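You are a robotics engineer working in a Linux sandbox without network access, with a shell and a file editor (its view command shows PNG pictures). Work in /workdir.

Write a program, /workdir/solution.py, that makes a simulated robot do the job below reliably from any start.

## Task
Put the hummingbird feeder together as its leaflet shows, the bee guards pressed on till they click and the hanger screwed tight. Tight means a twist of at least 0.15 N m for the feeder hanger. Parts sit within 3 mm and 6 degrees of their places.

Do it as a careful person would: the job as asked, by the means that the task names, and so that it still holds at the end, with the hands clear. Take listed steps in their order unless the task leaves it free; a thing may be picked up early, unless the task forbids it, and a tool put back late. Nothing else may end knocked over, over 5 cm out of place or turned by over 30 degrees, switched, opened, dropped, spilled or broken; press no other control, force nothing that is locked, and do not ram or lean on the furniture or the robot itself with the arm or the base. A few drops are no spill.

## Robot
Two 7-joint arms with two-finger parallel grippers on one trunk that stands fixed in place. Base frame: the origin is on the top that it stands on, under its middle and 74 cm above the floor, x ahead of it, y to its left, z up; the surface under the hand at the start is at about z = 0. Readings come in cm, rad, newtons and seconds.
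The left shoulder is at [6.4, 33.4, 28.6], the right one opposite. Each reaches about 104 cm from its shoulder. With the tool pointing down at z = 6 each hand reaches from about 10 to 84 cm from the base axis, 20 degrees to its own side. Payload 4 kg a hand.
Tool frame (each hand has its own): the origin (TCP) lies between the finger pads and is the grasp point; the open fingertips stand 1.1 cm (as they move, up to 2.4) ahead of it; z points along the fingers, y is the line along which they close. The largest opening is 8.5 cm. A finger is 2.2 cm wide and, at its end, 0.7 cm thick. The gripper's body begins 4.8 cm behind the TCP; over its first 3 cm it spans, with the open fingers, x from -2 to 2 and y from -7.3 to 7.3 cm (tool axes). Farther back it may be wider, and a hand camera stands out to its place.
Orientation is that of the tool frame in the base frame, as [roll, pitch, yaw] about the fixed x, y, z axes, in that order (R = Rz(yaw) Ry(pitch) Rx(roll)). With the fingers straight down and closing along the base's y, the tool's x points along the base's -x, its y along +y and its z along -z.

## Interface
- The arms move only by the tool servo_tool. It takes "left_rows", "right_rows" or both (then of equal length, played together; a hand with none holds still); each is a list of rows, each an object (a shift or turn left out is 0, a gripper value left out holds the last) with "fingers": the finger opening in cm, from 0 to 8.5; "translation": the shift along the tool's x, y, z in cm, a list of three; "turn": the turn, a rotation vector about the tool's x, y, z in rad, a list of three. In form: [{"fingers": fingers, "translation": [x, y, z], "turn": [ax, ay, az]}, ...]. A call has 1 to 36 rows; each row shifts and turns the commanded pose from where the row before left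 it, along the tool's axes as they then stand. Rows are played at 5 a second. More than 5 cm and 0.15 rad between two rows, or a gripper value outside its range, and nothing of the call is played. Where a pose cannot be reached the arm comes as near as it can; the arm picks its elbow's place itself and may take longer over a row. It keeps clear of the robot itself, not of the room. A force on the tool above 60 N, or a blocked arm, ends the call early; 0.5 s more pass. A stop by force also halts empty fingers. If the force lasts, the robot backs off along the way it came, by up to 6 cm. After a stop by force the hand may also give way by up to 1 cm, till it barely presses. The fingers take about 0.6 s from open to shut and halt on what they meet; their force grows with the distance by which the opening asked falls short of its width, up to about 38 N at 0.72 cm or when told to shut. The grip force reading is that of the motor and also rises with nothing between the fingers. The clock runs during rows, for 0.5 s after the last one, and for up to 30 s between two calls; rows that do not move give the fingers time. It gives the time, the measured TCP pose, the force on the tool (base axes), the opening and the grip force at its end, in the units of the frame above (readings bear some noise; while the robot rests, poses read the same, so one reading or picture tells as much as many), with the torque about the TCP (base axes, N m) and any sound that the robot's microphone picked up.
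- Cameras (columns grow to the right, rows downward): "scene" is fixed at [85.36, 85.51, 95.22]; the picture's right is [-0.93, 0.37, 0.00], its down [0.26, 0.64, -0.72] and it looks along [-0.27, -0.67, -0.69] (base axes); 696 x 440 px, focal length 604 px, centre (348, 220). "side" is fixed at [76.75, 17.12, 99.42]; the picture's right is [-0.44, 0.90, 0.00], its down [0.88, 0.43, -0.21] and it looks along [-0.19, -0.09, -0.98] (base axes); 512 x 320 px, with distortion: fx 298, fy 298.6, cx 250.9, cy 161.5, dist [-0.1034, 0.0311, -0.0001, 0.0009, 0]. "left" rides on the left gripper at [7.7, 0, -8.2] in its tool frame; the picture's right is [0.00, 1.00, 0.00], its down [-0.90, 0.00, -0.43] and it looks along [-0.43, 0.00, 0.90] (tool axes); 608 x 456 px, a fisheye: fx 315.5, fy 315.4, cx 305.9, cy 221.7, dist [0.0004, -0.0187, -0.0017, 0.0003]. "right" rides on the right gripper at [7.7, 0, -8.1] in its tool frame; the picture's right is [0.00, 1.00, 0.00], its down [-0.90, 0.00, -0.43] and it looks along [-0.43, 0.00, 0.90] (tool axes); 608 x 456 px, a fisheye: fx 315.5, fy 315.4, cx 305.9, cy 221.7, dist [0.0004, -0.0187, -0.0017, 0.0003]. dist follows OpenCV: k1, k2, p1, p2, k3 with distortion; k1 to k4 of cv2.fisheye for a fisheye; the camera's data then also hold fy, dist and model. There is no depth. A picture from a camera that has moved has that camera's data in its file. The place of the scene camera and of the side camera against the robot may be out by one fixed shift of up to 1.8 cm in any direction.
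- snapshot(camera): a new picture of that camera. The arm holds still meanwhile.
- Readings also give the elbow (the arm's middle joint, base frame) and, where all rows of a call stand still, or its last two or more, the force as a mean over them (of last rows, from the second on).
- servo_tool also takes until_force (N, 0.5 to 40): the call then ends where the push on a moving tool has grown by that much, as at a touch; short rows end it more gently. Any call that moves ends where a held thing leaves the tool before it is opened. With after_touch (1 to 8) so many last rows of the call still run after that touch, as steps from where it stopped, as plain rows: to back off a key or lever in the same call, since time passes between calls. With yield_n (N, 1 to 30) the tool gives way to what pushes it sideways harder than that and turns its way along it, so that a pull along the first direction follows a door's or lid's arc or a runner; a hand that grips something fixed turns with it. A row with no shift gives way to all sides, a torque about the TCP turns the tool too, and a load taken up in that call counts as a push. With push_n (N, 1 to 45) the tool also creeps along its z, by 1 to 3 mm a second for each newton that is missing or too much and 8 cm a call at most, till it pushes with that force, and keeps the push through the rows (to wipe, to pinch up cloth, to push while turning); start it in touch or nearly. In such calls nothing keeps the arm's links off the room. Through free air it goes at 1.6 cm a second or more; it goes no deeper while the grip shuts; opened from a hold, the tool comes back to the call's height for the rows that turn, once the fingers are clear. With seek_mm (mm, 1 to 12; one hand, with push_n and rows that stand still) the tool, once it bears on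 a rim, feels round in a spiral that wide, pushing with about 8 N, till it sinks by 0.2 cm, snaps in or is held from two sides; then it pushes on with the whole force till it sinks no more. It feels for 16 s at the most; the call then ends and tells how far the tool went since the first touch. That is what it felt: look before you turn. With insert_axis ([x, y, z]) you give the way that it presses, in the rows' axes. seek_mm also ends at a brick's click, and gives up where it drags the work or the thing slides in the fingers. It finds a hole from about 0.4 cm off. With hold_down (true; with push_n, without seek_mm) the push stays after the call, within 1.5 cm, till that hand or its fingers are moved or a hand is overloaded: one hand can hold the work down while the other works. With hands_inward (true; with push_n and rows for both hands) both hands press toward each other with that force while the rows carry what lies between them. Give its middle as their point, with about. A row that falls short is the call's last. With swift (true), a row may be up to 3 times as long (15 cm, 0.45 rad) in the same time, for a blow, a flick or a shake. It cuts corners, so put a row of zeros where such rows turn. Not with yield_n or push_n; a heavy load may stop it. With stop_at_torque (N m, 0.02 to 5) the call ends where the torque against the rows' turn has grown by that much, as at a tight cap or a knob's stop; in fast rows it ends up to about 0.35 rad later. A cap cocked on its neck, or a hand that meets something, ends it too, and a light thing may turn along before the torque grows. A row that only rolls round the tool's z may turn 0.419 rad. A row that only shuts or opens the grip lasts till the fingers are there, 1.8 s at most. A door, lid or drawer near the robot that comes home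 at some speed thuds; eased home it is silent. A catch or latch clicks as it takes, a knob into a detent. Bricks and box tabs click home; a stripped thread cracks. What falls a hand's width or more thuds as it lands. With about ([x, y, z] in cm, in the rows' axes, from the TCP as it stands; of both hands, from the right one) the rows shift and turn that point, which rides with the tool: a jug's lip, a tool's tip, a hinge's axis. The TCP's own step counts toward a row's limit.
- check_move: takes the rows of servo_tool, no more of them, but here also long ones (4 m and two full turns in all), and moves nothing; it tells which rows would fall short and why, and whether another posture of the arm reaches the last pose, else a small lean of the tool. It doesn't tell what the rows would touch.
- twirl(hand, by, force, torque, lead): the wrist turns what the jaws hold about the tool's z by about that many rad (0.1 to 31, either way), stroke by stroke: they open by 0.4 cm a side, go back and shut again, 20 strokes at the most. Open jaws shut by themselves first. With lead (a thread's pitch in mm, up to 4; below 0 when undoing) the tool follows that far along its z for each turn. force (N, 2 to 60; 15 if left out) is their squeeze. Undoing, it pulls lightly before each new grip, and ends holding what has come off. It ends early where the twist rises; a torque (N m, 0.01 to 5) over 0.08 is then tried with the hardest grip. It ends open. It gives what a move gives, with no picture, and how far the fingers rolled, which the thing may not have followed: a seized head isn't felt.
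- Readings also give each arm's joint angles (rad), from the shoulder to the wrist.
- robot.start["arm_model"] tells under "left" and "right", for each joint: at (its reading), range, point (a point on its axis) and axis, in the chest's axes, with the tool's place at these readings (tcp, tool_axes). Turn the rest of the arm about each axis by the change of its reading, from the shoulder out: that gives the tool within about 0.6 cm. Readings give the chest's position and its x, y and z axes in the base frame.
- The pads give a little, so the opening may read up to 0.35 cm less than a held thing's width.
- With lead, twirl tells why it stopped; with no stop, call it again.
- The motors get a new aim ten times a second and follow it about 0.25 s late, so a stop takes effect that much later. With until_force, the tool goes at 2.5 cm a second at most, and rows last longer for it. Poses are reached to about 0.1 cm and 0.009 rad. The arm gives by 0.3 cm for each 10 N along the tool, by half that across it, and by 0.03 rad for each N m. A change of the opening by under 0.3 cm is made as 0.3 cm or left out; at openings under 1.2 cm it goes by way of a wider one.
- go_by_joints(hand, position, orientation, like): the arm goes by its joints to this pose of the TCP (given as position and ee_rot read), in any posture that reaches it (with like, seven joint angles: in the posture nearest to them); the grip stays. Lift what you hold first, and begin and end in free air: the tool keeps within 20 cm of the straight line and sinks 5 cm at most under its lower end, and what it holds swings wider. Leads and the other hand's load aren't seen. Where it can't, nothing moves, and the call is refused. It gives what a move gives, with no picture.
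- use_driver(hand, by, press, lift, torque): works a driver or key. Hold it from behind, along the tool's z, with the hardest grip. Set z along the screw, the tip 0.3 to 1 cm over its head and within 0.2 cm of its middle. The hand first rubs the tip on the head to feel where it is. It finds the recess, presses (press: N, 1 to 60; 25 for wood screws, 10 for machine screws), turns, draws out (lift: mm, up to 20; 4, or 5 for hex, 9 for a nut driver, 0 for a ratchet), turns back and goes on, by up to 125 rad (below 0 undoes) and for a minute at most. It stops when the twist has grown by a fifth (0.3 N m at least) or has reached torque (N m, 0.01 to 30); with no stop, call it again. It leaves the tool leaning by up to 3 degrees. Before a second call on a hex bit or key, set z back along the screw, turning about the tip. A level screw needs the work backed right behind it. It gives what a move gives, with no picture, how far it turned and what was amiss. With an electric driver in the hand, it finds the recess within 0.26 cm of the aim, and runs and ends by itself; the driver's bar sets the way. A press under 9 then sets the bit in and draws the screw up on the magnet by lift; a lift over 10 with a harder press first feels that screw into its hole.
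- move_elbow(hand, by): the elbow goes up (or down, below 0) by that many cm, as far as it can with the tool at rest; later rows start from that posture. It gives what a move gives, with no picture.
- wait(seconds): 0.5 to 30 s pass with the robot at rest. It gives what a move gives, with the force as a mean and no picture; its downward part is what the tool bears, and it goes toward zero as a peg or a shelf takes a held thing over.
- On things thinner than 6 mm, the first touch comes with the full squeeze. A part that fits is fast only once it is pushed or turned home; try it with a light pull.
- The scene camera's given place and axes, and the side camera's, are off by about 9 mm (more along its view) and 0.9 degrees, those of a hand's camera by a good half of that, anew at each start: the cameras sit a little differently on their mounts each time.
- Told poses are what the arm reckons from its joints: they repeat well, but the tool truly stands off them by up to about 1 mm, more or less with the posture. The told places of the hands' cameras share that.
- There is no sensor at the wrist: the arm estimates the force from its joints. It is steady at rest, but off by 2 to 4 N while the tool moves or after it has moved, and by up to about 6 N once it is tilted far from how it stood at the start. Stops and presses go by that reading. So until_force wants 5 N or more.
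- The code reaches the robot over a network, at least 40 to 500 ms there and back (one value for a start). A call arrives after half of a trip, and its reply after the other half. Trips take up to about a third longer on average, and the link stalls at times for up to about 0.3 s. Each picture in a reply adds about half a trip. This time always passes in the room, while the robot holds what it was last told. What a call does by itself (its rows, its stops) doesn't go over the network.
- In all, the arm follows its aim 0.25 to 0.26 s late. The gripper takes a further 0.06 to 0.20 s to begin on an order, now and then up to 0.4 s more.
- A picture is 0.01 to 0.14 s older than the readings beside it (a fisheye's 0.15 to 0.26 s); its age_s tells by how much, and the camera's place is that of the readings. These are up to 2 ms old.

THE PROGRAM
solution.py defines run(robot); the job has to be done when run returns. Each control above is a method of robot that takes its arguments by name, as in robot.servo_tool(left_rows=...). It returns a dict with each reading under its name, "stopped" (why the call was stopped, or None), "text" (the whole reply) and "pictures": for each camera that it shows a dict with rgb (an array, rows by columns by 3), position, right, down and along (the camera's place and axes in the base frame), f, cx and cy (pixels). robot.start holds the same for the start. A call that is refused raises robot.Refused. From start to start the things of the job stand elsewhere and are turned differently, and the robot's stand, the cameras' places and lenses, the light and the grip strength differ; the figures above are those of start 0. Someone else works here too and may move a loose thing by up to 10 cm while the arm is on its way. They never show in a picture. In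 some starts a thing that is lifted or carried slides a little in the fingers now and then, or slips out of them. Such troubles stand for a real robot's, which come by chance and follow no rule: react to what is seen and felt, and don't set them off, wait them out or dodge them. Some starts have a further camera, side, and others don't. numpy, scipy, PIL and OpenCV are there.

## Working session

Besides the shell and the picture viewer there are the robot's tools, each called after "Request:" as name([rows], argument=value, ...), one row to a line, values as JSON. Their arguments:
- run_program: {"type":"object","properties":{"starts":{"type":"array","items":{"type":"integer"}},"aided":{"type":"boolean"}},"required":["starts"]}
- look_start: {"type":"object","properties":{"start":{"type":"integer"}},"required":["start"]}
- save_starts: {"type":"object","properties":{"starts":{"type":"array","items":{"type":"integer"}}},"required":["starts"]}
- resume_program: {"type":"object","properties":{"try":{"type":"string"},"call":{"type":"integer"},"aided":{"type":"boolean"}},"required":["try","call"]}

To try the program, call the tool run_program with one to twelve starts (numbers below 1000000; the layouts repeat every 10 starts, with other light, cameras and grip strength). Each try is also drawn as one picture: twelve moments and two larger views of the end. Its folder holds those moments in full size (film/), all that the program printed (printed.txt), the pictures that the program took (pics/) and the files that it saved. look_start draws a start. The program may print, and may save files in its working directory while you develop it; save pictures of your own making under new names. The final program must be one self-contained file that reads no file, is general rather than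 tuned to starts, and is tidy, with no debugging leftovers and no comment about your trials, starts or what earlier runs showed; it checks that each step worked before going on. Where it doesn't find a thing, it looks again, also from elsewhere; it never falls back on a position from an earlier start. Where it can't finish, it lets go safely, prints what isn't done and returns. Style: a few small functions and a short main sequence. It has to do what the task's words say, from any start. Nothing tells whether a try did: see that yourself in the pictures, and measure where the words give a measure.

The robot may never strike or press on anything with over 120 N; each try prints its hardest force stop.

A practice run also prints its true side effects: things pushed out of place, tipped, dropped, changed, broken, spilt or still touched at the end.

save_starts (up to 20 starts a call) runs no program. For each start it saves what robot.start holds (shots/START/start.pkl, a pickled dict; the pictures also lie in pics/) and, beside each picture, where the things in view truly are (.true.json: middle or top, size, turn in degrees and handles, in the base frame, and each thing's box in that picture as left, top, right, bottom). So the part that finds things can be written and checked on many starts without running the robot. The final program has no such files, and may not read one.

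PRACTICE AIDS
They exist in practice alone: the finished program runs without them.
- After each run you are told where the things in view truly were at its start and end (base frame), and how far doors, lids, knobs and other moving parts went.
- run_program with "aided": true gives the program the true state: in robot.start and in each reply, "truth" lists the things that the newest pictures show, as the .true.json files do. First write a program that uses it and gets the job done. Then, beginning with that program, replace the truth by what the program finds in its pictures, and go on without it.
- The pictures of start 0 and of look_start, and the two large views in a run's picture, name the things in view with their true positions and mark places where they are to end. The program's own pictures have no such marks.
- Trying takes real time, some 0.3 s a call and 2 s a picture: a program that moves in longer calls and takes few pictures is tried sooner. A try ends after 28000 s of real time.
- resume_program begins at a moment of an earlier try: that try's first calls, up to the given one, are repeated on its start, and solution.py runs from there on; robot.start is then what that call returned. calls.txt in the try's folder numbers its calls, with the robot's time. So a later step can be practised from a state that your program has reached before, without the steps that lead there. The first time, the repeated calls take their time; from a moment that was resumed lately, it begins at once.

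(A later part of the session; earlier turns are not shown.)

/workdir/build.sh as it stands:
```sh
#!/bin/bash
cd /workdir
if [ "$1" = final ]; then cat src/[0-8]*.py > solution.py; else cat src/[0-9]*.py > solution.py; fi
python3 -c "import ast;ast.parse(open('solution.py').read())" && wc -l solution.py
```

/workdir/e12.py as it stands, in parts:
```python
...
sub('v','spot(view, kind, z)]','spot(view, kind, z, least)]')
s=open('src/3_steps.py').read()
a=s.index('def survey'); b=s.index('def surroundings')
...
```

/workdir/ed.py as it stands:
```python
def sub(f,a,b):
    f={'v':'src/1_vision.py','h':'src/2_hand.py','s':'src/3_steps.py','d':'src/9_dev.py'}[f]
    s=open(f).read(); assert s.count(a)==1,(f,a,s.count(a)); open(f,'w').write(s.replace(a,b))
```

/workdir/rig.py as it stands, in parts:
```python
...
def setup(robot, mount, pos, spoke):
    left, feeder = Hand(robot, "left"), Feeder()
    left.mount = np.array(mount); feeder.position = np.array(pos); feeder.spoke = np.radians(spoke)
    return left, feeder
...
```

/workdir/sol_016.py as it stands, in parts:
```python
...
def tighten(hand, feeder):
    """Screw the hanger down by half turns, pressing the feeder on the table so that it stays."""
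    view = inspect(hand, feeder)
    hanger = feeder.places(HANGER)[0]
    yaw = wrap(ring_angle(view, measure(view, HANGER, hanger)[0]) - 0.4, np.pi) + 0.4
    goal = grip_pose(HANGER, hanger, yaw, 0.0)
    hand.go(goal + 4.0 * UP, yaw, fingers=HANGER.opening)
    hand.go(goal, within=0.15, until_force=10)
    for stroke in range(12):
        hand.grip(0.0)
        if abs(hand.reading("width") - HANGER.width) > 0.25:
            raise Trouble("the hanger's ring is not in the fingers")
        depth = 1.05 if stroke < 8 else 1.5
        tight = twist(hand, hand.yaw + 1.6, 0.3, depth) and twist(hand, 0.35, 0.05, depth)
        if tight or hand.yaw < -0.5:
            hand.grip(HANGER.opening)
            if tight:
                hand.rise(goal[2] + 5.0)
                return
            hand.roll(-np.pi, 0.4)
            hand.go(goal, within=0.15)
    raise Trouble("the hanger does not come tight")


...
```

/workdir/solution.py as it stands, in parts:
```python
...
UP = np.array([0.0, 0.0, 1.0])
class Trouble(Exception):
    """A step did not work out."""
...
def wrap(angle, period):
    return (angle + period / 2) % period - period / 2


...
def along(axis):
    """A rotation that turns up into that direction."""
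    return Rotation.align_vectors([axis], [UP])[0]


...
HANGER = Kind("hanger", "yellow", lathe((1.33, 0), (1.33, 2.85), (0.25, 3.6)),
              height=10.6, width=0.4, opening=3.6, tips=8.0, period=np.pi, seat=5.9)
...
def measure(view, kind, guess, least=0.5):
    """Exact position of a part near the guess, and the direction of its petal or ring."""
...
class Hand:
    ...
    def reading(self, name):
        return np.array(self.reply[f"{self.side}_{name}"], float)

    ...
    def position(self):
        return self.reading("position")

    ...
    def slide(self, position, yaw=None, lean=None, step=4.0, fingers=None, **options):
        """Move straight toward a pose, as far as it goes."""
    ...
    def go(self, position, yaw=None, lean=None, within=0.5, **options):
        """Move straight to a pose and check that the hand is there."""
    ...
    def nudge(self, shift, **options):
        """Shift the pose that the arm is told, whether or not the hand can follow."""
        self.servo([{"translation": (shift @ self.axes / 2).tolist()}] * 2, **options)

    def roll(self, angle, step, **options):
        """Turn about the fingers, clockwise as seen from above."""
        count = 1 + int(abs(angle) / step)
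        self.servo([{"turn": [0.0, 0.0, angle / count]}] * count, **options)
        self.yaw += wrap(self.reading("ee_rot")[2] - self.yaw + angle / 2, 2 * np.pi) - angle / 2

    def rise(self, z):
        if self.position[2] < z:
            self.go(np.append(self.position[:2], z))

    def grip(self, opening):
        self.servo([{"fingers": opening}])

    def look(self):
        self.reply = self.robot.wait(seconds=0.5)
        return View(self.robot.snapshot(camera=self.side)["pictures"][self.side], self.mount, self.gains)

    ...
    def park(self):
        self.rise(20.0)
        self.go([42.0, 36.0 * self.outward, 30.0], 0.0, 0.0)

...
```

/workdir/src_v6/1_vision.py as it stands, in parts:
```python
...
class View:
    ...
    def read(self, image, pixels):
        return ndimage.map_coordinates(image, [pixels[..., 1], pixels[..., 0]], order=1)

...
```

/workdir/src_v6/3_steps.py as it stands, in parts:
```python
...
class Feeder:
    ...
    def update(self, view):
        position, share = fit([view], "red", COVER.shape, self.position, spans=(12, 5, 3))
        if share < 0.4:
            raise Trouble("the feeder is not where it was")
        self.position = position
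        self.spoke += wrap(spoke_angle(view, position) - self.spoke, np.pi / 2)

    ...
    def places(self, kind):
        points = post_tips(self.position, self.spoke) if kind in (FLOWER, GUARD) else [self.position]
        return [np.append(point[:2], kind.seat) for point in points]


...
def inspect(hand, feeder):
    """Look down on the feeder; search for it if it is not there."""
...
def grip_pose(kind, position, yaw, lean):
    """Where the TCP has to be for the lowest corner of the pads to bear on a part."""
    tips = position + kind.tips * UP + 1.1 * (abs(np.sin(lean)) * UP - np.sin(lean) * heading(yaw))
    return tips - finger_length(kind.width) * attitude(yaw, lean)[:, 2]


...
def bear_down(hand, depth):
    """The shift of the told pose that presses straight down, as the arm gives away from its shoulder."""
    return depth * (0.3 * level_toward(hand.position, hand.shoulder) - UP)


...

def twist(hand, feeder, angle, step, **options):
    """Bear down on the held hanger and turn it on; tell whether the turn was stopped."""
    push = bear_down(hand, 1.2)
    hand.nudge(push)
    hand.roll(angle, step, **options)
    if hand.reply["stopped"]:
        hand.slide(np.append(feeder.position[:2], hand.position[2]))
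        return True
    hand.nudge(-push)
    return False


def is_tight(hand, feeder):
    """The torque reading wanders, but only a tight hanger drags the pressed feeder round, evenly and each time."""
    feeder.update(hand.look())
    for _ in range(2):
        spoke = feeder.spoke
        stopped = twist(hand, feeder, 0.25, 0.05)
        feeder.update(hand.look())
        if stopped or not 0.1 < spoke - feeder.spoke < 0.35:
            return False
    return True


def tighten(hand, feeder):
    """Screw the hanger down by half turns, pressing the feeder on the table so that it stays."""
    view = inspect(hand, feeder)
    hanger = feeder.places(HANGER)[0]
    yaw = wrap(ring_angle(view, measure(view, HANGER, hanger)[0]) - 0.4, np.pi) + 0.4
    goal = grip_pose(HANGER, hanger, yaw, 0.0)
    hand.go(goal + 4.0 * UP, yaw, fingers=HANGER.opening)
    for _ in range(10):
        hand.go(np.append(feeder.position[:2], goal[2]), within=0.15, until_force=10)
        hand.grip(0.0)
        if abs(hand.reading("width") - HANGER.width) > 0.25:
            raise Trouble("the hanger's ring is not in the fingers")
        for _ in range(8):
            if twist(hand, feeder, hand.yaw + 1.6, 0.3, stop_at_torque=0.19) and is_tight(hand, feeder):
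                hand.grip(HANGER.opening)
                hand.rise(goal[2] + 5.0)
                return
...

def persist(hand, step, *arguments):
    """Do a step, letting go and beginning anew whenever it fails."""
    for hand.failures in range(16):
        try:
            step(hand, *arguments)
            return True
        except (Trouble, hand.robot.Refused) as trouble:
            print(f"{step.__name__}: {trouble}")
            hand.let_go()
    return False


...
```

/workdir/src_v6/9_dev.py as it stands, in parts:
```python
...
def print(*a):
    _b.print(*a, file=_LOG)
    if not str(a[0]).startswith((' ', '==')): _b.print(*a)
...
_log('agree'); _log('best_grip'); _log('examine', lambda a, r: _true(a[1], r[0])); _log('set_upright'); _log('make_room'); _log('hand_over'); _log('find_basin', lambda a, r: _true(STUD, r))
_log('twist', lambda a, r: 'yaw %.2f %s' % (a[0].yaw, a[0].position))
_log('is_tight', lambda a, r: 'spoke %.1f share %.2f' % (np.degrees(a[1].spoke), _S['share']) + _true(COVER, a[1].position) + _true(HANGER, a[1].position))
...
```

```bash
cd /workdir; ./build.sh final; cut -c1-150 runs/043_*/log.txt | head -24
```

```text
995 solution.py
    > 1065.9 l [41.56 -6.12 16.13] F [ 0.8 -0.4  0.8] T [0.03 0.24 0.25] w 3.6 E [37. 24. 56.]  
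       rows 1 3.6 yaw -103 [('bas', [41.7, -5.4, 3.4], 54.0, 0), ('han', [41.7, -5.4, 11.0], -102.0, 0)]
    > 1070.3 l [41.61 -6.09 16.1 ] F [ 1.3 -1.6 -0.3] T [0.14 0.48 0.03] w 3.6 E [11. -2. 52.]  
       rows 8  yaw 77 [('bas', [38.2, -6.9, 3.4], 71.0, 0), ('han', [38.2, -6.9, 11.0], -84.0, 0)]
    > 1073.2 l [41.61 -5.21 16.31] F [ 1.8  0.6 -0.4] T [-0.24  0.37 -0.07] w 3.6 E [11. -1. 52.]  
       rows 1  yaw 77 [('bas', [38.2, -6.9, 3.4], 71.0, 0), ('han', [38.2, -6.9, 11.0], -84.0, 0)]
    > 1076.1 l [41.64 -5.21 16.39] F [ 1.7  0.6 -0.7] T [-0.22  0.34 -0.12] w 0.0 E [11. -1. 52.]  
       rows 1 0.0 yaw 77 [('bas', [38.2, -6.9, 3.4], 71.0, 0), ('han', [38.2, -6.9, 11.0], -84.0, 0)]
MISSED
```

```bash
cd /workdir; cat > t74.py <<'EOF'
import re,glob,numpy as np
for f in sorted(glob.glob('runs/03[58]_*/log.txt')+glob.glob('runs/02[01]_*/log.txt')):
    T=open(f).read()
    if ' tighten ' not in T: continue
    T=T[T.index(' tighten '):]; T=T.split('== ')[0]
    prev=None;ev=[]
    for l in T.split('\n'):
        m=re.search(r'> ([\d.]+) l \[(.*?)\] F \[(.*?)\] T \[(.*?)\] w ([\d.]+) E \[(.*?)\] *(.*)',l)
        if not m: continue
        p,F,E=[np.array(m[i].split(),float) for i in (2,3,6)]; w=float(m[5])
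        if prev is not None and (np.linalg.norm(E-prev[1])>12 or 'limit' in m[7] or np.hypot(*F[:2])>14): ev.append(f"{m[1]} w{w:.0f} E{prev[1].astype(int)}>{E.astype(int)} F{F.round().astype(int)} {'LIMIT' if 'limit' in m[7] else ''}")
        prev=p,E
    if ev: print(f[5:16],len(ev),ev[:2])
EOF
python3 t74.py | cut -c1-200; grep -B4 -A2 "passed its limit" runs/038_start63/log.txt | cut -c1-150 | head -9
```

```text
035_start47 12 ['1153.1 w0 E[25 14 61]>[38 24 54] F[ 2 -5 17] ', '1160.0 w4 E[38 24 54]>[14 -2 50] F[ 1 -2  0] ']
038_start53 12 ['745.4 w0 E[24 13 61]>[42 27 50] F[ 2 -2 17] ', '752.7 w4 E[42 27 50]>[17  2 55] F[-2 -2  0] ']
038_start54 12 ['956.9 w0 E[24 13 61]>[37 25 56] F[ 3 -1 15] ', '964.4 w4 E[37 25 55]>[15 -2 50] F[ 0  2 -3] ']
038_start55 12 ['741.2 w4 E[40 26 52]>[17  0 52] F[-2  0  1] ', '749.5 w0 E[17  0 52]>[35 23 57] F[ 3 -2 16] ']
038_start56 12 ['882.3 w0 E[27 18 62]>[40 28 53] F[ 3  5 21] ', '887.9 w4 E[40 27 53]>[15  1 54] F[ 0 -1  1] ']
038_start57 12 ['723.3 w0 E[28 17 61]>[40 25 52] F[ 4 -3 16] ', '729.9 w4 E[40 25 52]>[15  0 54] F[ 0 -1 -1] ']
038_start58 12 ['682.2 w4 E[39 25 53]>[17 -1 51] F[ 0  0 -2] ', '688.9 w0 E[17 -1 51]>[36 22 57] F[ 3 -4 14] ']
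038_start59 12 ['729.8 w0 E[32 18 58]>[41 25 51] F[ 2 -2 15] ', '735.0 w4 E[41 25 51]>[19  0 51] F[-1  1  1] ']
038_start60 12 ['692.4 w0 E[29 18 60]>[42 27 50] F[ 3 -1 16] ', '698.3 w4 E[42 27 50]>[18  2 54] F[0 0 1] ']
038_start61 12 ['864.4 w4 E[33 18 57]>[14  0 54] F[-1  1  0] ', '872.4 w0 E[14  0 54]>[34 18 56] F[ 1 -4 17] ']
038_start62 12 ['1327.0 w4 E[33 24 59]>[15  1 55] F[1 1 0] ', '1335.1 w0 E[15  1 55]>[35 25 58] F[ 0 -1 17] ']
038_start63 13 ['782.4 w0 E[24 13 61]>[35 24 57] F[ 2 -3 13] ', '788.9 w4 E[35 24 57]>[15 -3 48] F[ 0 -2 -2] ']
038_start64 13 ['932.0 w0 E[26 16 61]>[38 26 55] F[ 4  4 19] ', '938.3 w4 E[38 25 55]>[15 -1 51] F[2 0 1] ']
    > 862.0 l [46.89 -3.79 16.24] F [ 0.5 -1.5 -1. ] T [ 0.23 -0.1   0.09] w 0.4 E [19.  6. 58.] stopped in row 4 (left hand): the torque grew by the 
    > 863.5 l [46.86 -3.87 16.39] F [-0.3 -2.3 -0.8] T [ 0.28 -0.04  0.1 ] w 0.4 E [19.  6. 58.]  
  . twist [L F 3.14 0.30] -> True yaw 0.91 [46.86 -3.87 16.39]
    > 865.6 l [46.76 -3.89 16.18] F [ 0.2 -3.9 13.2] T [ 0.55 -0.03  0.19] w 0.4 E [19.  6. 58.]  
    > 866.9 l [46.74 -3.84 16.2 ] F [-0.3 -1.7  0. ] T [ 0.22 -0.17  0.06] w 0.4 E [20.  7. 59.] stopped in row 4 (left hand): the force on the tool p
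    > 868.4 l [46.42 -4.26 16.24] F [1.7 0.4 1.3] T [0.15 0.01 0.04] w 0.4 E [19.  7. 59.]  
  . twist [L F 0.25 0.05] -> True yaw 0.81 [46.42 -4.26 16.24]
```

```bash
cd /workdir; ./build.sh; cat rig.py rigG.py >> solution.py; echo 'MOUNT,GAINS,POS,SPOKE=[0.0483, -0.43841, 0.26566, -0.00367, -0.01179, 0.00427],[1.0025, 1.0, 1.0339],[49.9,-5.5,2.8],14' >> solution.py
```

```text
1092 solution.py
```

Request:
resume_program(try="042_start612499", call=604, aided=true)

```text
start 612499: the program ran to its end; ended at 1049 s after 55 calls; force stops 0; side effects: hb hanger is still touched; picture: runs/044_start612499/film.png
truly, at the start (base frame, cm): nectar basin middle [49.8, -5.3, 3.4], turned 98.0 degrees; feeder cover middle [53.3, -27.8, 1.5], turned 104.0 degrees; feeder flower middle [56.3, 11.2, 0.5], turned 81.0 degrees; feeder flower middle [64.8, 6.0, 0.5], turned 99.0 degrees; feeder flower middle [49.3, 9.7, 0.5], turned 129.0 degrees; feeder flower middle [47.6, 17.5, 0.5], turned 150.0 degrees; ant moat middle [50.9, 29.4, 0.9], turned 114.0 degrees; bee guard middle [43.0, 7.3, 0.8], turned 112.0 degrees; bee guard middle [42.9, 19.5, 0.8], turned 89.0 degrees; bee guard middle [36.5, 8.4, 0.8], turned 121.0 degrees; bee guard middle [37.6, 20.2, 0.8], turned 85.0 degrees; feeder hanger middle [29.0, 24.5, 5.3], turned 74.0 degrees; feeder leaflet middle [20.5, -3.6, 13.3], turned 82.0 degrees
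truly, at the end (base frame, cm): nectar basin middle [50.1, -5.4, 3.4], turned 75.0 degrees; feeder cover middle [50.1, -5.5, 4.3], turned 82.0 degrees; feeder flower middle [45.9, -8.6, 4.5], turned 83.0 degrees; feeder flower middle [53.2, -9.7, 4.5], turned 79.0 degrees; feeder flower middle [54.3, -2.4, 4.5], turned 81.0 degrees; feeder flower middle [47.0, -1.3, 4.5], turned 157.0 degrees; ant moat middle [50.1, -5.4, 6.0], turned 91.0 degrees; bee guard middle [45.9, -8.6, 5.5], turned 90.0 degrees; bee guard middle [47.0, -1.3, 5.5], turned 66.0 degrees; bee guard middle [54.3, -2.4, 5.5], turned 98.0 degrees; bee guard middle [53.2, -9.7, 5.5], turned 61.0 degrees; feeder hanger middle [50.1, -5.4, 10.9], turned 35.0 degrees; feeder leaflet middle [20.5, -3.6, 13.3], turned 82.0 degrees; pulp cup middle [32.0, -56.2, 3.5], turned 90.0 degrees; juice cup middle [34.5, -66.8, 3.5], turned 90.0 degrees; juicer auger middle [15.5, -55.8, 3.5], turned 90.0 degrees
TIGHT
```

```bash
cd /workdir; ./build.sh final; grep -v "twist" runs/044_*/log.txt | tr -d "'()," | paste - - | sed 's/  */ /g; s/stopped in row/STOP/; s/left hand:[^\t]*//' | cut -c1-200 | tail -22
```

```text
995 solution.py
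 > 993.3 l [49.99 -5.41 16.33] F [-1.4 1.3 3. ] T [ 0.02 -0.26 0.02] w 0.39 E [42. 25. 49.] 	 rows 2 yaw -92 [bas [50.0 -5.6 3.4] 96.0 0 han [50.0 -5.6 11.0] -92.0 0]
 > 995.6 l [49.92 -5.44 16.35] F [-1.8 0.3 2.9] T [-0.13 -0.13 0. ] w 3.59 E [42. 25. 49.] 	 rows 1 3.6 yaw -92 [bas [49.9 -5.6 3.4] 96.0 0 han [49.9 -5.6 11.0] -92.0 0]
 > 999.4 l [49.9 -5.55 16.38] F [-1.2 0.1 2. ] T [ 0.03 -0.02 -0.02] w 3.59 E [20. 1. 53.] 	 rows 8 yaw 88 [bas [49.9 -5.6 3.4] 96.0 0 han [49.9 -5.6 11.0] -92.0 0]
 > 1001.1 l [49.97 -5.47 16.36] F [-1.4 1.4 2.5] T [-0.16 -0.17 -0.07] w 3.59 E [20. 1. 53.] 	 rows 1 yaw 88 [bas [49.9 -5.6 3.4] 96.0 0 han [49.9 -5.6 11.0] -92.0 0]
 > 1003.3 l [49.94 -5.48 16.34] F [-0.3 0.7 2.3] T [-0.16 0.01 0.06] w 0.39 E [20. 1. 53.] 	 rows 1 0.0 yaw 88 [bas [50.0 -5.6 3.4] 96.0 0 han [50.0 -5.6 11.0] -92.0 0]
 > 1005.4 l [49.96 -5.42 16.33] F [ 1.7 -1.6 20.3] T [-0.02 0.19 0.04] w 0.39 E [20. 1. 53.] 	 rows 2 yaw 88 [bas [50.0 -5.6 3.4] 96.0 0 han [50.0 -5.6 11.0] -92.0 0]
 > 1009.5 l [49.93 -5.54 16.23] F [ 1.6 -4. 18.4] T [0.05 0.08 0.02] w 0.39 E [37. 23. 54.] 	 rows 11 yaw -92 [bas [49.9 -5.5 3.4] 97.0 0 han [49.9 -5.5 10.9] 88.0 0]
 > 1011.6 l [49.99 -5.44 16.27] F [ 0.1 -1.6 4.6] T [ 0.07 0.06 -0.02] w 0.39 E [38. 23. 54.] 	 rows 2 yaw -92 [bas [50.0 -5.3 3.4] 97.0 0 han [50.0 -5.3 11.0] 88.0 0]
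 > 1013.9 l [50.01 -5.46 16.36] F [-0.3 -2.1 3.2] T [ 0.2 -0.11 0.01] w 3.59 E [38. 23. 54.] 	 rows 1 3.6 yaw -92 [bas [50.0 -5.3 3.4] 97.0 0 han [50.0 -5.3 10.9] 88.0 0]
 > 1017.8 l [49.98 -5.53 16.37] F [1.4 1.9 3.5] T [-0.11 0.18 -0.07] w 3.59 E [19. -2. 48.] 	 rows 8 yaw 88 [bas [50.0 -5.3 3.4] 97.0 0 han [50.0 -5.3 10.9] 88.0 0]
 > 1019.6 l [49.94 -5.44 16.26] F [1.2 0.5 2.9] T [ 0. 0.08 -0.08] w 3.59 E [19. -2. 48.] 	 rows 1 yaw 88 [bas [50.0 -5.3 3.4] 97.0 0 han [50.0 -5.3 10.9] 88.0 0]
 > 1021.8 l [49.96 -5.45 16.3 ] F [ 1.6 -0.4 3.3] T [ 0.15 -0.15 -0.01] w 0.39 E [19. -2. 48.] 	 rows 1 0.0 yaw 88 [bas [50.0 -5.3 3.4] 97.0 0 han [50.0 -5.3 10.9] 88.0 0]
 > 1023.8 l [49.93 -5.42 16.29] F [ 2.9 -3.4 19.5] T [ 0.2 0.04 -0.02] w 0.39 E [19. -2. 48.] 	 rows 2 yaw 88 [bas [50.0 -5.3 3.4] 97.0 0 han [49.9 -5.2 10.9] 88.0 0]
 > 1026.0 l [49.79 -5.39 16.25] F [-1.3 0.7 0.6] T [ 0.19 0.2 -0.26] w 0.39 E [20. 2. 53.] STOP 3 	 rows 11 yaw 64 [bas [49.9 -5.2 3.4] 102.0 0 han [49.9 -5.2 10.9] 64.0 0]
 > 1027.9 l [49.95 -5.54 16.24] F [-1.8 1.3 1.3] T [-0.18 0.08 -0.13] w 0.39 E [20. 2. 53.] 	 rows 1 yaw 64 [bas [50.0 -5.4 3.4] 102.0 0 han [50.0 -5.4 10.9] 64.0 0]
 > 1032.1 l [49.94 -5.52 16.23] F [-1.8 -0.7 19. ] T [ 0.08 0.18 -0.04] w 0.39 E [20. 2. 53.] 	 rows 2 yaw 64 [bas [50.0 -5.4 3.4] 102.0 0 han [50.0 -5.4 10.9] 64.0 0]
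 > 1034.8 l [49.93 -5.45 16.22] F [ 0.2 0.4 22. ] T [0. 0.18 0.39] w 0.44 E [20. 2. 54.] 	 rows 6 yaw 51 [bas [50.1 -5.3 3.4] 90.0 0 han [50.1 -5.3 10.9] 51.0 0]
 > 1036.8 l [50.07 -5.51 16.21] F [-0.8 1.6 4.1] T [-0.08 -0.05 -0.13] w 0.39 E [20. 2. 54.] 	 rows 2 yaw 50 [bas [50.2 -5.4 3.4] 89.0 0 han [50.2 -5.4 10.9] 50.0 0]
 > 1041.0 l [50.03 -5.5 16.2 ] F [ 3.7 -1.2 20.4] T [ 0.05 0.22 -0.04] w 0.39 E [20. 2. 54.] 	 rows 2 yaw 50 [bas [50.2 -5.4 3.4] 88.0 0 han [50.2 -5.4 10.9] 50.0 0]
 > 1043.7 l [49.88 -5.47 16.21] F [-1.6 0.1 21.3] T [0.19 0.01 0.49] w 0.44 E [20. 3. 54.] 	 rows 6 yaw 36 [bas [50.1 -5.4 3.4] 76.0 0 han [50.1 -5.4 10.9] 37.0 0]
 > 1045.8 l [49.93 -5.53 16.23] F [-0.7 1. 4.1] T [0.19 0.05 0. ] w 0.39 E [21. 3. 54.] 	 rows 2 yaw 35 [bas [50.1 -5.4 3.4] 75.0 0 han [50.1 -5.4 10.9] 35.0 0]
 . is_tight [L F] -> True spoke -8.3 share 0.94 TRUE [50.1 -5.5] z2.8 yaw 82.0 tilt 0 TRUE [50.1 -5.4] z5.6 yaw 35.0 tilt 0	TIGHT
```

```bash
cd /workdir; cat > /tmp/e.py <<'EOF'
s=open('src/3_steps.py').read()
a=s.index('def twist('); b=s.index('def persist(')
new='''def twist(hand, feeder, angle, step, **options):
    """Bear down on the held hanger and turn it on; tell whether that was stopped and how far the feeder went along."""
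    push, spoke = bear_down(hand, 1.2), feeder.spoke
    hand.nudge(push)
    hand.roll(angle, step, **options)
    stopped = hand.reply["stopped"]
    if stopped:
        hand.slide(np.append(feeder.position[:2], hand.position[2]))
    else:
        hand.nudge(-push)
    feeder.update(hand.look())
    return stopped, spoke - feeder.spoke


def is_tight(hand, feeder):
    """The torque reading wanders, but only a tight hanger drags the pressed feeder round, evenly and each time."""
    twists = (twist(hand, feeder, 0.25, 0.05) for _ in range(2))
    return all(not stopped and 0.1 < drag < 0.35 for stopped, drag in twists)


def grip_ring(hand, feeder):
    hanger, ring = measure(inspect(hand, feeder), HANGER, feeder.places(HANGER)[0])
    yaw = wrap(ring - 0.4, np.pi) + 0.4
    goal = grip_pose(HANGER, hanger, yaw, 0.0)
    hand.go(goal + 4.0 * UP, yaw, fingers=HANGER.opening)
    hand.go(np.append(feeder.position[:2], goal[2]), within=0.15, until_force=10)
    hand.grip(0.0)
    if abs(hand.reading("width") - HANGER.width) > 0.25:
        raise Trouble("the hanger's ring is not in the fingers")


def turn_ring(hand, feeder):
    """Turn the held hanger a little at a time, as far as the wrist goes; tell whether it came tight."""
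    for _ in range(12):
        stopped, drag = twist(hand, feeder, min(hand.yaw + 1.6, 0.65), 0.15, stop_at_torque=0.19)
        if hand.yaw > -1.2 and (stopped or drag > 0.1) and is_tight(hand, feeder):
            return True
        if hand.yaw <= -1.2:
            break
    return False


def tighten(hand, feeder):
    """Screw the hanger down by half turns, pressing the feeder on the table so that it stays."""
    for _ in range(12):
        grip_ring(hand, feeder)
        tight = turn_ring(hand, feeder)
        hand.grip(HANGER.opening)
        hand.rise(hand.position[2] + 5.0)
        if tight:
            return
    raise Trouble("the hanger does not come tight")


'''
open('src/3_steps.py','w').write(s[:a]+new+s[b:])
EOF
python3 /tmp/e.py; sed -i "s/_log('twist', lambda a, r: 'yaw %.2f %s' % (a\[0\].yaw, a\[0\].position))/_log('twist', lambda a, r: 'yaw %.2f %s share %.2f' % (a[0].yaw, a[0].position, _S['share']) + _true(COVER, a[1].position))/" src/9_dev.py
cat > rigH.py <<'EOF'
def run(robot):
    robot.start = dict(robot.start, **robot.wait(seconds=0.5))
    left, feeder = setup(robot, MOUNT, POS, SPOKE); left.gains = np.array(GAINS)
    print('RESULT', persist(left, tighten, feeder))
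    left.look(); left.park()
EOF
for r in 612499 777771 901234; do grep -n go_by runs/042_start$r/calls.txt | tail -2 | cut -d: -f2 | tr '\n' ' '; echo; done; sed -n '550,568p' runs/042_start612499/calls.txt | awk '{printf "%s%s ",$1,substr($4,1,2)}'; echo;  sed -n '560,598p' runs/042_start777771/calls.txt | awk '{printf "%s%s ",$1,substr($4,1,2)}'; ./build.sh; awk 'length>120' src/3_steps.py | wc -l;  cat rig.py rigH.py >> solution.py; echo 'MOUNT,GAINS,POS,SPOKE=[0.0483, -0.43841, 0.26566, -0.00367, -0.01179, 0.00427],[1.0025, 1.0, 1.0339],[49.9,-5.4,2.8],15' >> solution.py
```

```text
481 772.6 s go_by_joints 524 840.9 s go_by_joints 
528 865.0 s go_by_joints 661 1088.7 s go_by_joints 
606 960.4 s go_by_joints 744 1188.9 s go_by_joints 
550sn 551se 552se 553se 554se 555se 556wa 557sn 558se 559se 560se 561wa 562sn 563se 564wa 565sn 566se 567se 568se 
560se 561wa 562sn 563se 564se 565se 566wa 567sn 568se 569wa 570sn 571se 572se 573se 574se 575se 576se 577se 578se 579se 580se 581se 582se 583se 584se 585se 586se 587se 588se 589se 590se 591wa 592sn 593se 594se 595se 596wa 597sn 598se 1098 solution.py
0
```

Request:
resume_program(try="042_start612499", call=562, aided=true)

```text
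start 612499: the program ran to its end; ended at 1281 s after 250 calls; force stops 0; side effects: none; picture: runs/045_start612499/film.png
truly, at the start (base frame, cm): nectar basin middle [49.8, -5.3, 3.4], turned 98.0 degrees; feeder cover middle [53.3, -27.8, 1.5], turned 104.0 degrees; feeder flower middle [56.3, 11.2, 0.5], turned 81.0 degrees; feeder flower middle [64.8, 6.0, 0.5], turned 99.0 degrees; feeder flower middle [49.3, 9.7, 0.5], turned 129.0 degrees; feeder flower middle [47.6, 17.5, 0.5], turned 150.0 degrees; ant moat middle [50.9, 29.4, 0.9], turned 114.0 degrees; bee guard middle [43.0, 7.3, 0.8], turned 112.0 degrees; bee guard middle [42.9, 19.5, 0.8], turned 89.0 degrees; bee guard middle [36.5, 8.4, 0.8], turned 121.0 degrees; bee guard middle [37.6, 20.2, 0.8], turned 85.0 degrees; feeder hanger middle [29.0, 24.5, 5.3], turned 74.0 degrees; feeder leaflet middle [20.5, -3.6, 13.3], turned 82.0 degrees
truly, at the end (base frame, cm): nectar basin middle [49.3, -7.1, 3.4], turned 72.0 degrees; feeder cover middle [49.3, -7.2, 4.3], turned 79.0 degrees; feeder flower middle [44.9, -10.1, 4.5], turned 82.0 degrees; feeder flower middle [52.2, -11.5, 4.5], turned 77.0 degrees; feeder flower middle [53.5, -4.3, 4.5], turned 80.0 degrees; feeder flower middle [46.3, -2.9, 4.5], turned 155.0 degrees; ant moat middle [49.3, -7.2, 6.0], turned 87.0 degrees; bee guard middle [45.0, -10.1, 5.5], turned 87.0 degrees; bee guard middle [46.3, -2.9, 5.5], turned 63.0 degrees; bee guard middle [53.6, -4.3, 5.5], turned 96.0 degrees; bee guard middle [52.2, -11.5, 5.5], turned 58.0 degrees; feeder hanger middle [49.3, -7.1, 10.9], turned 41.0 degrees; pulp cup middle [32.0, -56.2, 3.5], turned 90.0 degrees; juice cup middle [34.5, -66.8, 3.5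], turned 90.0 degrees; juicer auger middle [15.5, -55.8, 3.5], turned 90.0 degrees; feeder leaflet middle [20.5, -3.6, 13.3], turned 82.0 degrees
RESULT True
```

```bash
cd /workdir; ./build.sh final; grep -E "twist|measure|is_tight|^tighten|limit" runs/045_*/log.txt | sed 's/stopped in row \([0-9]*\) (left hand): the \([a-z]*\).* \(-\?[0-9.]*\)\] yaw/STOP\1\2 \3] yaw/; s/  */ /g; s/\[L F//; s/TRUE \[[^]]*\]//g; s/ tilt 0//g' | cut -c1-120 | awk 'NR<8 || /measure|STOP|tight|limit/ || NR>34'
```

```text
1001 solution.py
 . measure [v1 hanger [49.9 -5.35 5.9 ]] -> [[49.86 -5.3 5.9 ] 1.33] share 0.86  z5.9 yaw 76.0
 . twist  0.65 0.15] -> [None 0.00] yaw 0.68 [49.84 -5.26 16.33] share 0.90  z2.8 yaw 104.0
 . twist  0.65 0.15] -> [None 0.00] yaw 0.02 [49.96 -5.23 16.32] share 0.88  z2.8 yaw 104.0
 . twist  0.65 0.15] -> [None -0.01] yaw -0.62 [49.93 -5.3 16.39] share 0.92  z2.8 yaw 105.0 tilt 1
 . twist  0.65 0.15] -> [None -0.01] yaw -1.27 [49.96 -5.29 16.39] share 0.90  z2.8 yaw 105.0 tilt 1
 . measure [v6 hanger [49.88 -5.39 5.9 ]] -> [[49.88 -5.32 5.9 ] 1.88] share 0.86  z5.9 yaw -73.0
 . twist  0.65 0.15] -> [None 0.00] yaw 1.23 [49.87 -5.45 16.25] share 0.90  z2.8 yaw 104.0
 . measure [v12 hanger [49.79 -5.64 5.9 ]] -> [[49.83 -5.58 5.9 ] 1.75] share 0.88  z5.8 yaw 102.0
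 . twist  0.65 0.15] -> [STOP3torque -0.01] yaw -0.53 [49.74 -5.75 16.29] share 0.92  z2.8 yaw 105.0
 . is_tight ] -> False spoke 15.2 share 0.92  z2.8 yaw 105.0  z5.8 yaw -44.0
 . measure [v19 hanger [49.63 -6.02 5.9 ]] -> [[49.69 -5.96 5.9 ] 1.71] share 0.89  z5.8 yaw -82.0
 . twist  0.65 0.15] -> [STOP2torque -0.00] yaw 1.67 [49.66 -6.04 16.27] share 0.89  z2.8 yaw 105.0
 . is_tight ] -> False spoke 15.2 share 0.92  z2.8 yaw 105.0  z5.7 yaw -98.0
 . measure [v27 hanger [49.55 -6.3 5.9 ]] -> [[49.64 -6.23 5.9 ] 1.54] share 0.85  z5.7 yaw 88.0
 . twist  0.65 0.15] -> [None 0.00] yaw -1.07 [49.65 -6.31 16.31] share 0.90  z2.8 yaw 104.0 tilt 1
 . twist  0.53 0.15] -> [None -0.00] yaw -1.60 [49.62 -6.35 16.28] share 0.92  z2.8 yaw 105.0 tilt 1
 . measure [v33 hanger [49.48 -6.52 5.9 ]] -> [[49.58 -6.45 5.9 ] 1.54] share 0.86  z5.6 yaw -92.0
 > 1185.5 l [49.36 -6.41 16.33] F [ 0.7 -0.1 5.3] T [ 0.26 0.14 -0.09] w 0.39 E [35. 20. 56.] stopped in row 5 (left han
 . twist  0.65 0.15] -> [STOP5torque 0.00] yaw 1.03 [49.49 -6.53 16.33] share 0.92  z2.8 yaw 105.0
 . twist  0.25 0.05] -> [None 0.00] yaw 0.78 [49.46 -6.51 16.32] share 0.92  z2.8 yaw 105.0
 . is_tight ] -> False spoke 14.5 share 0.92  z2.8 yaw 105.0  z5.6 yaw -135.0
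 . twist  0.65 0.15] -> [None -0.01] yaw 0.14 [49.46 -6.52 16.29] share 0.88  z2.8 yaw 105.0
 . twist  0.65 0.15] -> [None 0.00] yaw -0.51 [49.5 -6.51 16.28] share 0.90  z2.8 yaw 105.0
 . twist  0.65 0.15] -> [None 0.00] yaw -1.16 [49.5 -6.54 16.28] share 0.89  z2.8 yaw 105.0
 > 1219.9 l [49.57 -6.41 16.25] F [-0.6 1.7 4.3] T [-0.09 0.04 -0.07] w 0.39 E [40. 24. 51.] stopped in row 3 (left hand
 . twist  0.44 0.15] -> [STOP3torque 0.11] yaw -1.48 [49.41 -6.63 16.27] share 0.85  z2.8 yaw 99.0
 . measure [v40 hanger [49.28 -6.9 5.9 ]] -> [[49.42 -6.83 5.9 ] 1.68] share 0.85  z5.6 yaw 95.0
 > 1241.9 l [49.16 -6.84 16.29] F [0.2 0.1 3.9] T [0.32 0.21 0.04] w 0.39 E [34. 19. 57.] stopped in row 3 (left hand): 
 . twist  0.65 0.15] -> [STOP3torque -0.04] yaw 1.47 [49.26 -6.87 16.27] share 0.93  z2.8 yaw 102.0
 . twist  0.25 0.05] -> [None 0.02] yaw 1.23 [49.33 -6.89 16.3 ] share 0.92  z2.8 yaw 101.0
 . is_tight ] -> False spoke 10.5 share 0.92  z2.8 yaw 101.0  z5.6 yaw 70.0
 > 1255.0 l [49.27 -6.8 16.28] F [-1.7 1.5 3.8] T [0.05 0.01 0.07] w 0.39 E [34. 19. 57.] stopped in row 2 (left hand): 
 . twist  0.65 0.15] -> [STOP2torque -0.05] yaw 1.21 [49.34 -7.07 16.29] share 0.90  z2.8 yaw 103.0
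 . twist  0.25 0.05] -> [None 0.18] yaw 0.97 [49.29 -7.12 16.27] share 0.92  z2.8 yaw 93.0
 . twist  0.25 0.05] -> [None 0.24] yaw 0.72 [49.31 -7.16 16.26] share 0.89  z2.8 yaw 79.0
 . is_tight ] -> True spoke -11.0 share 0.89  z2.8 yaw 79.0  z5.6 yaw 41.0
```

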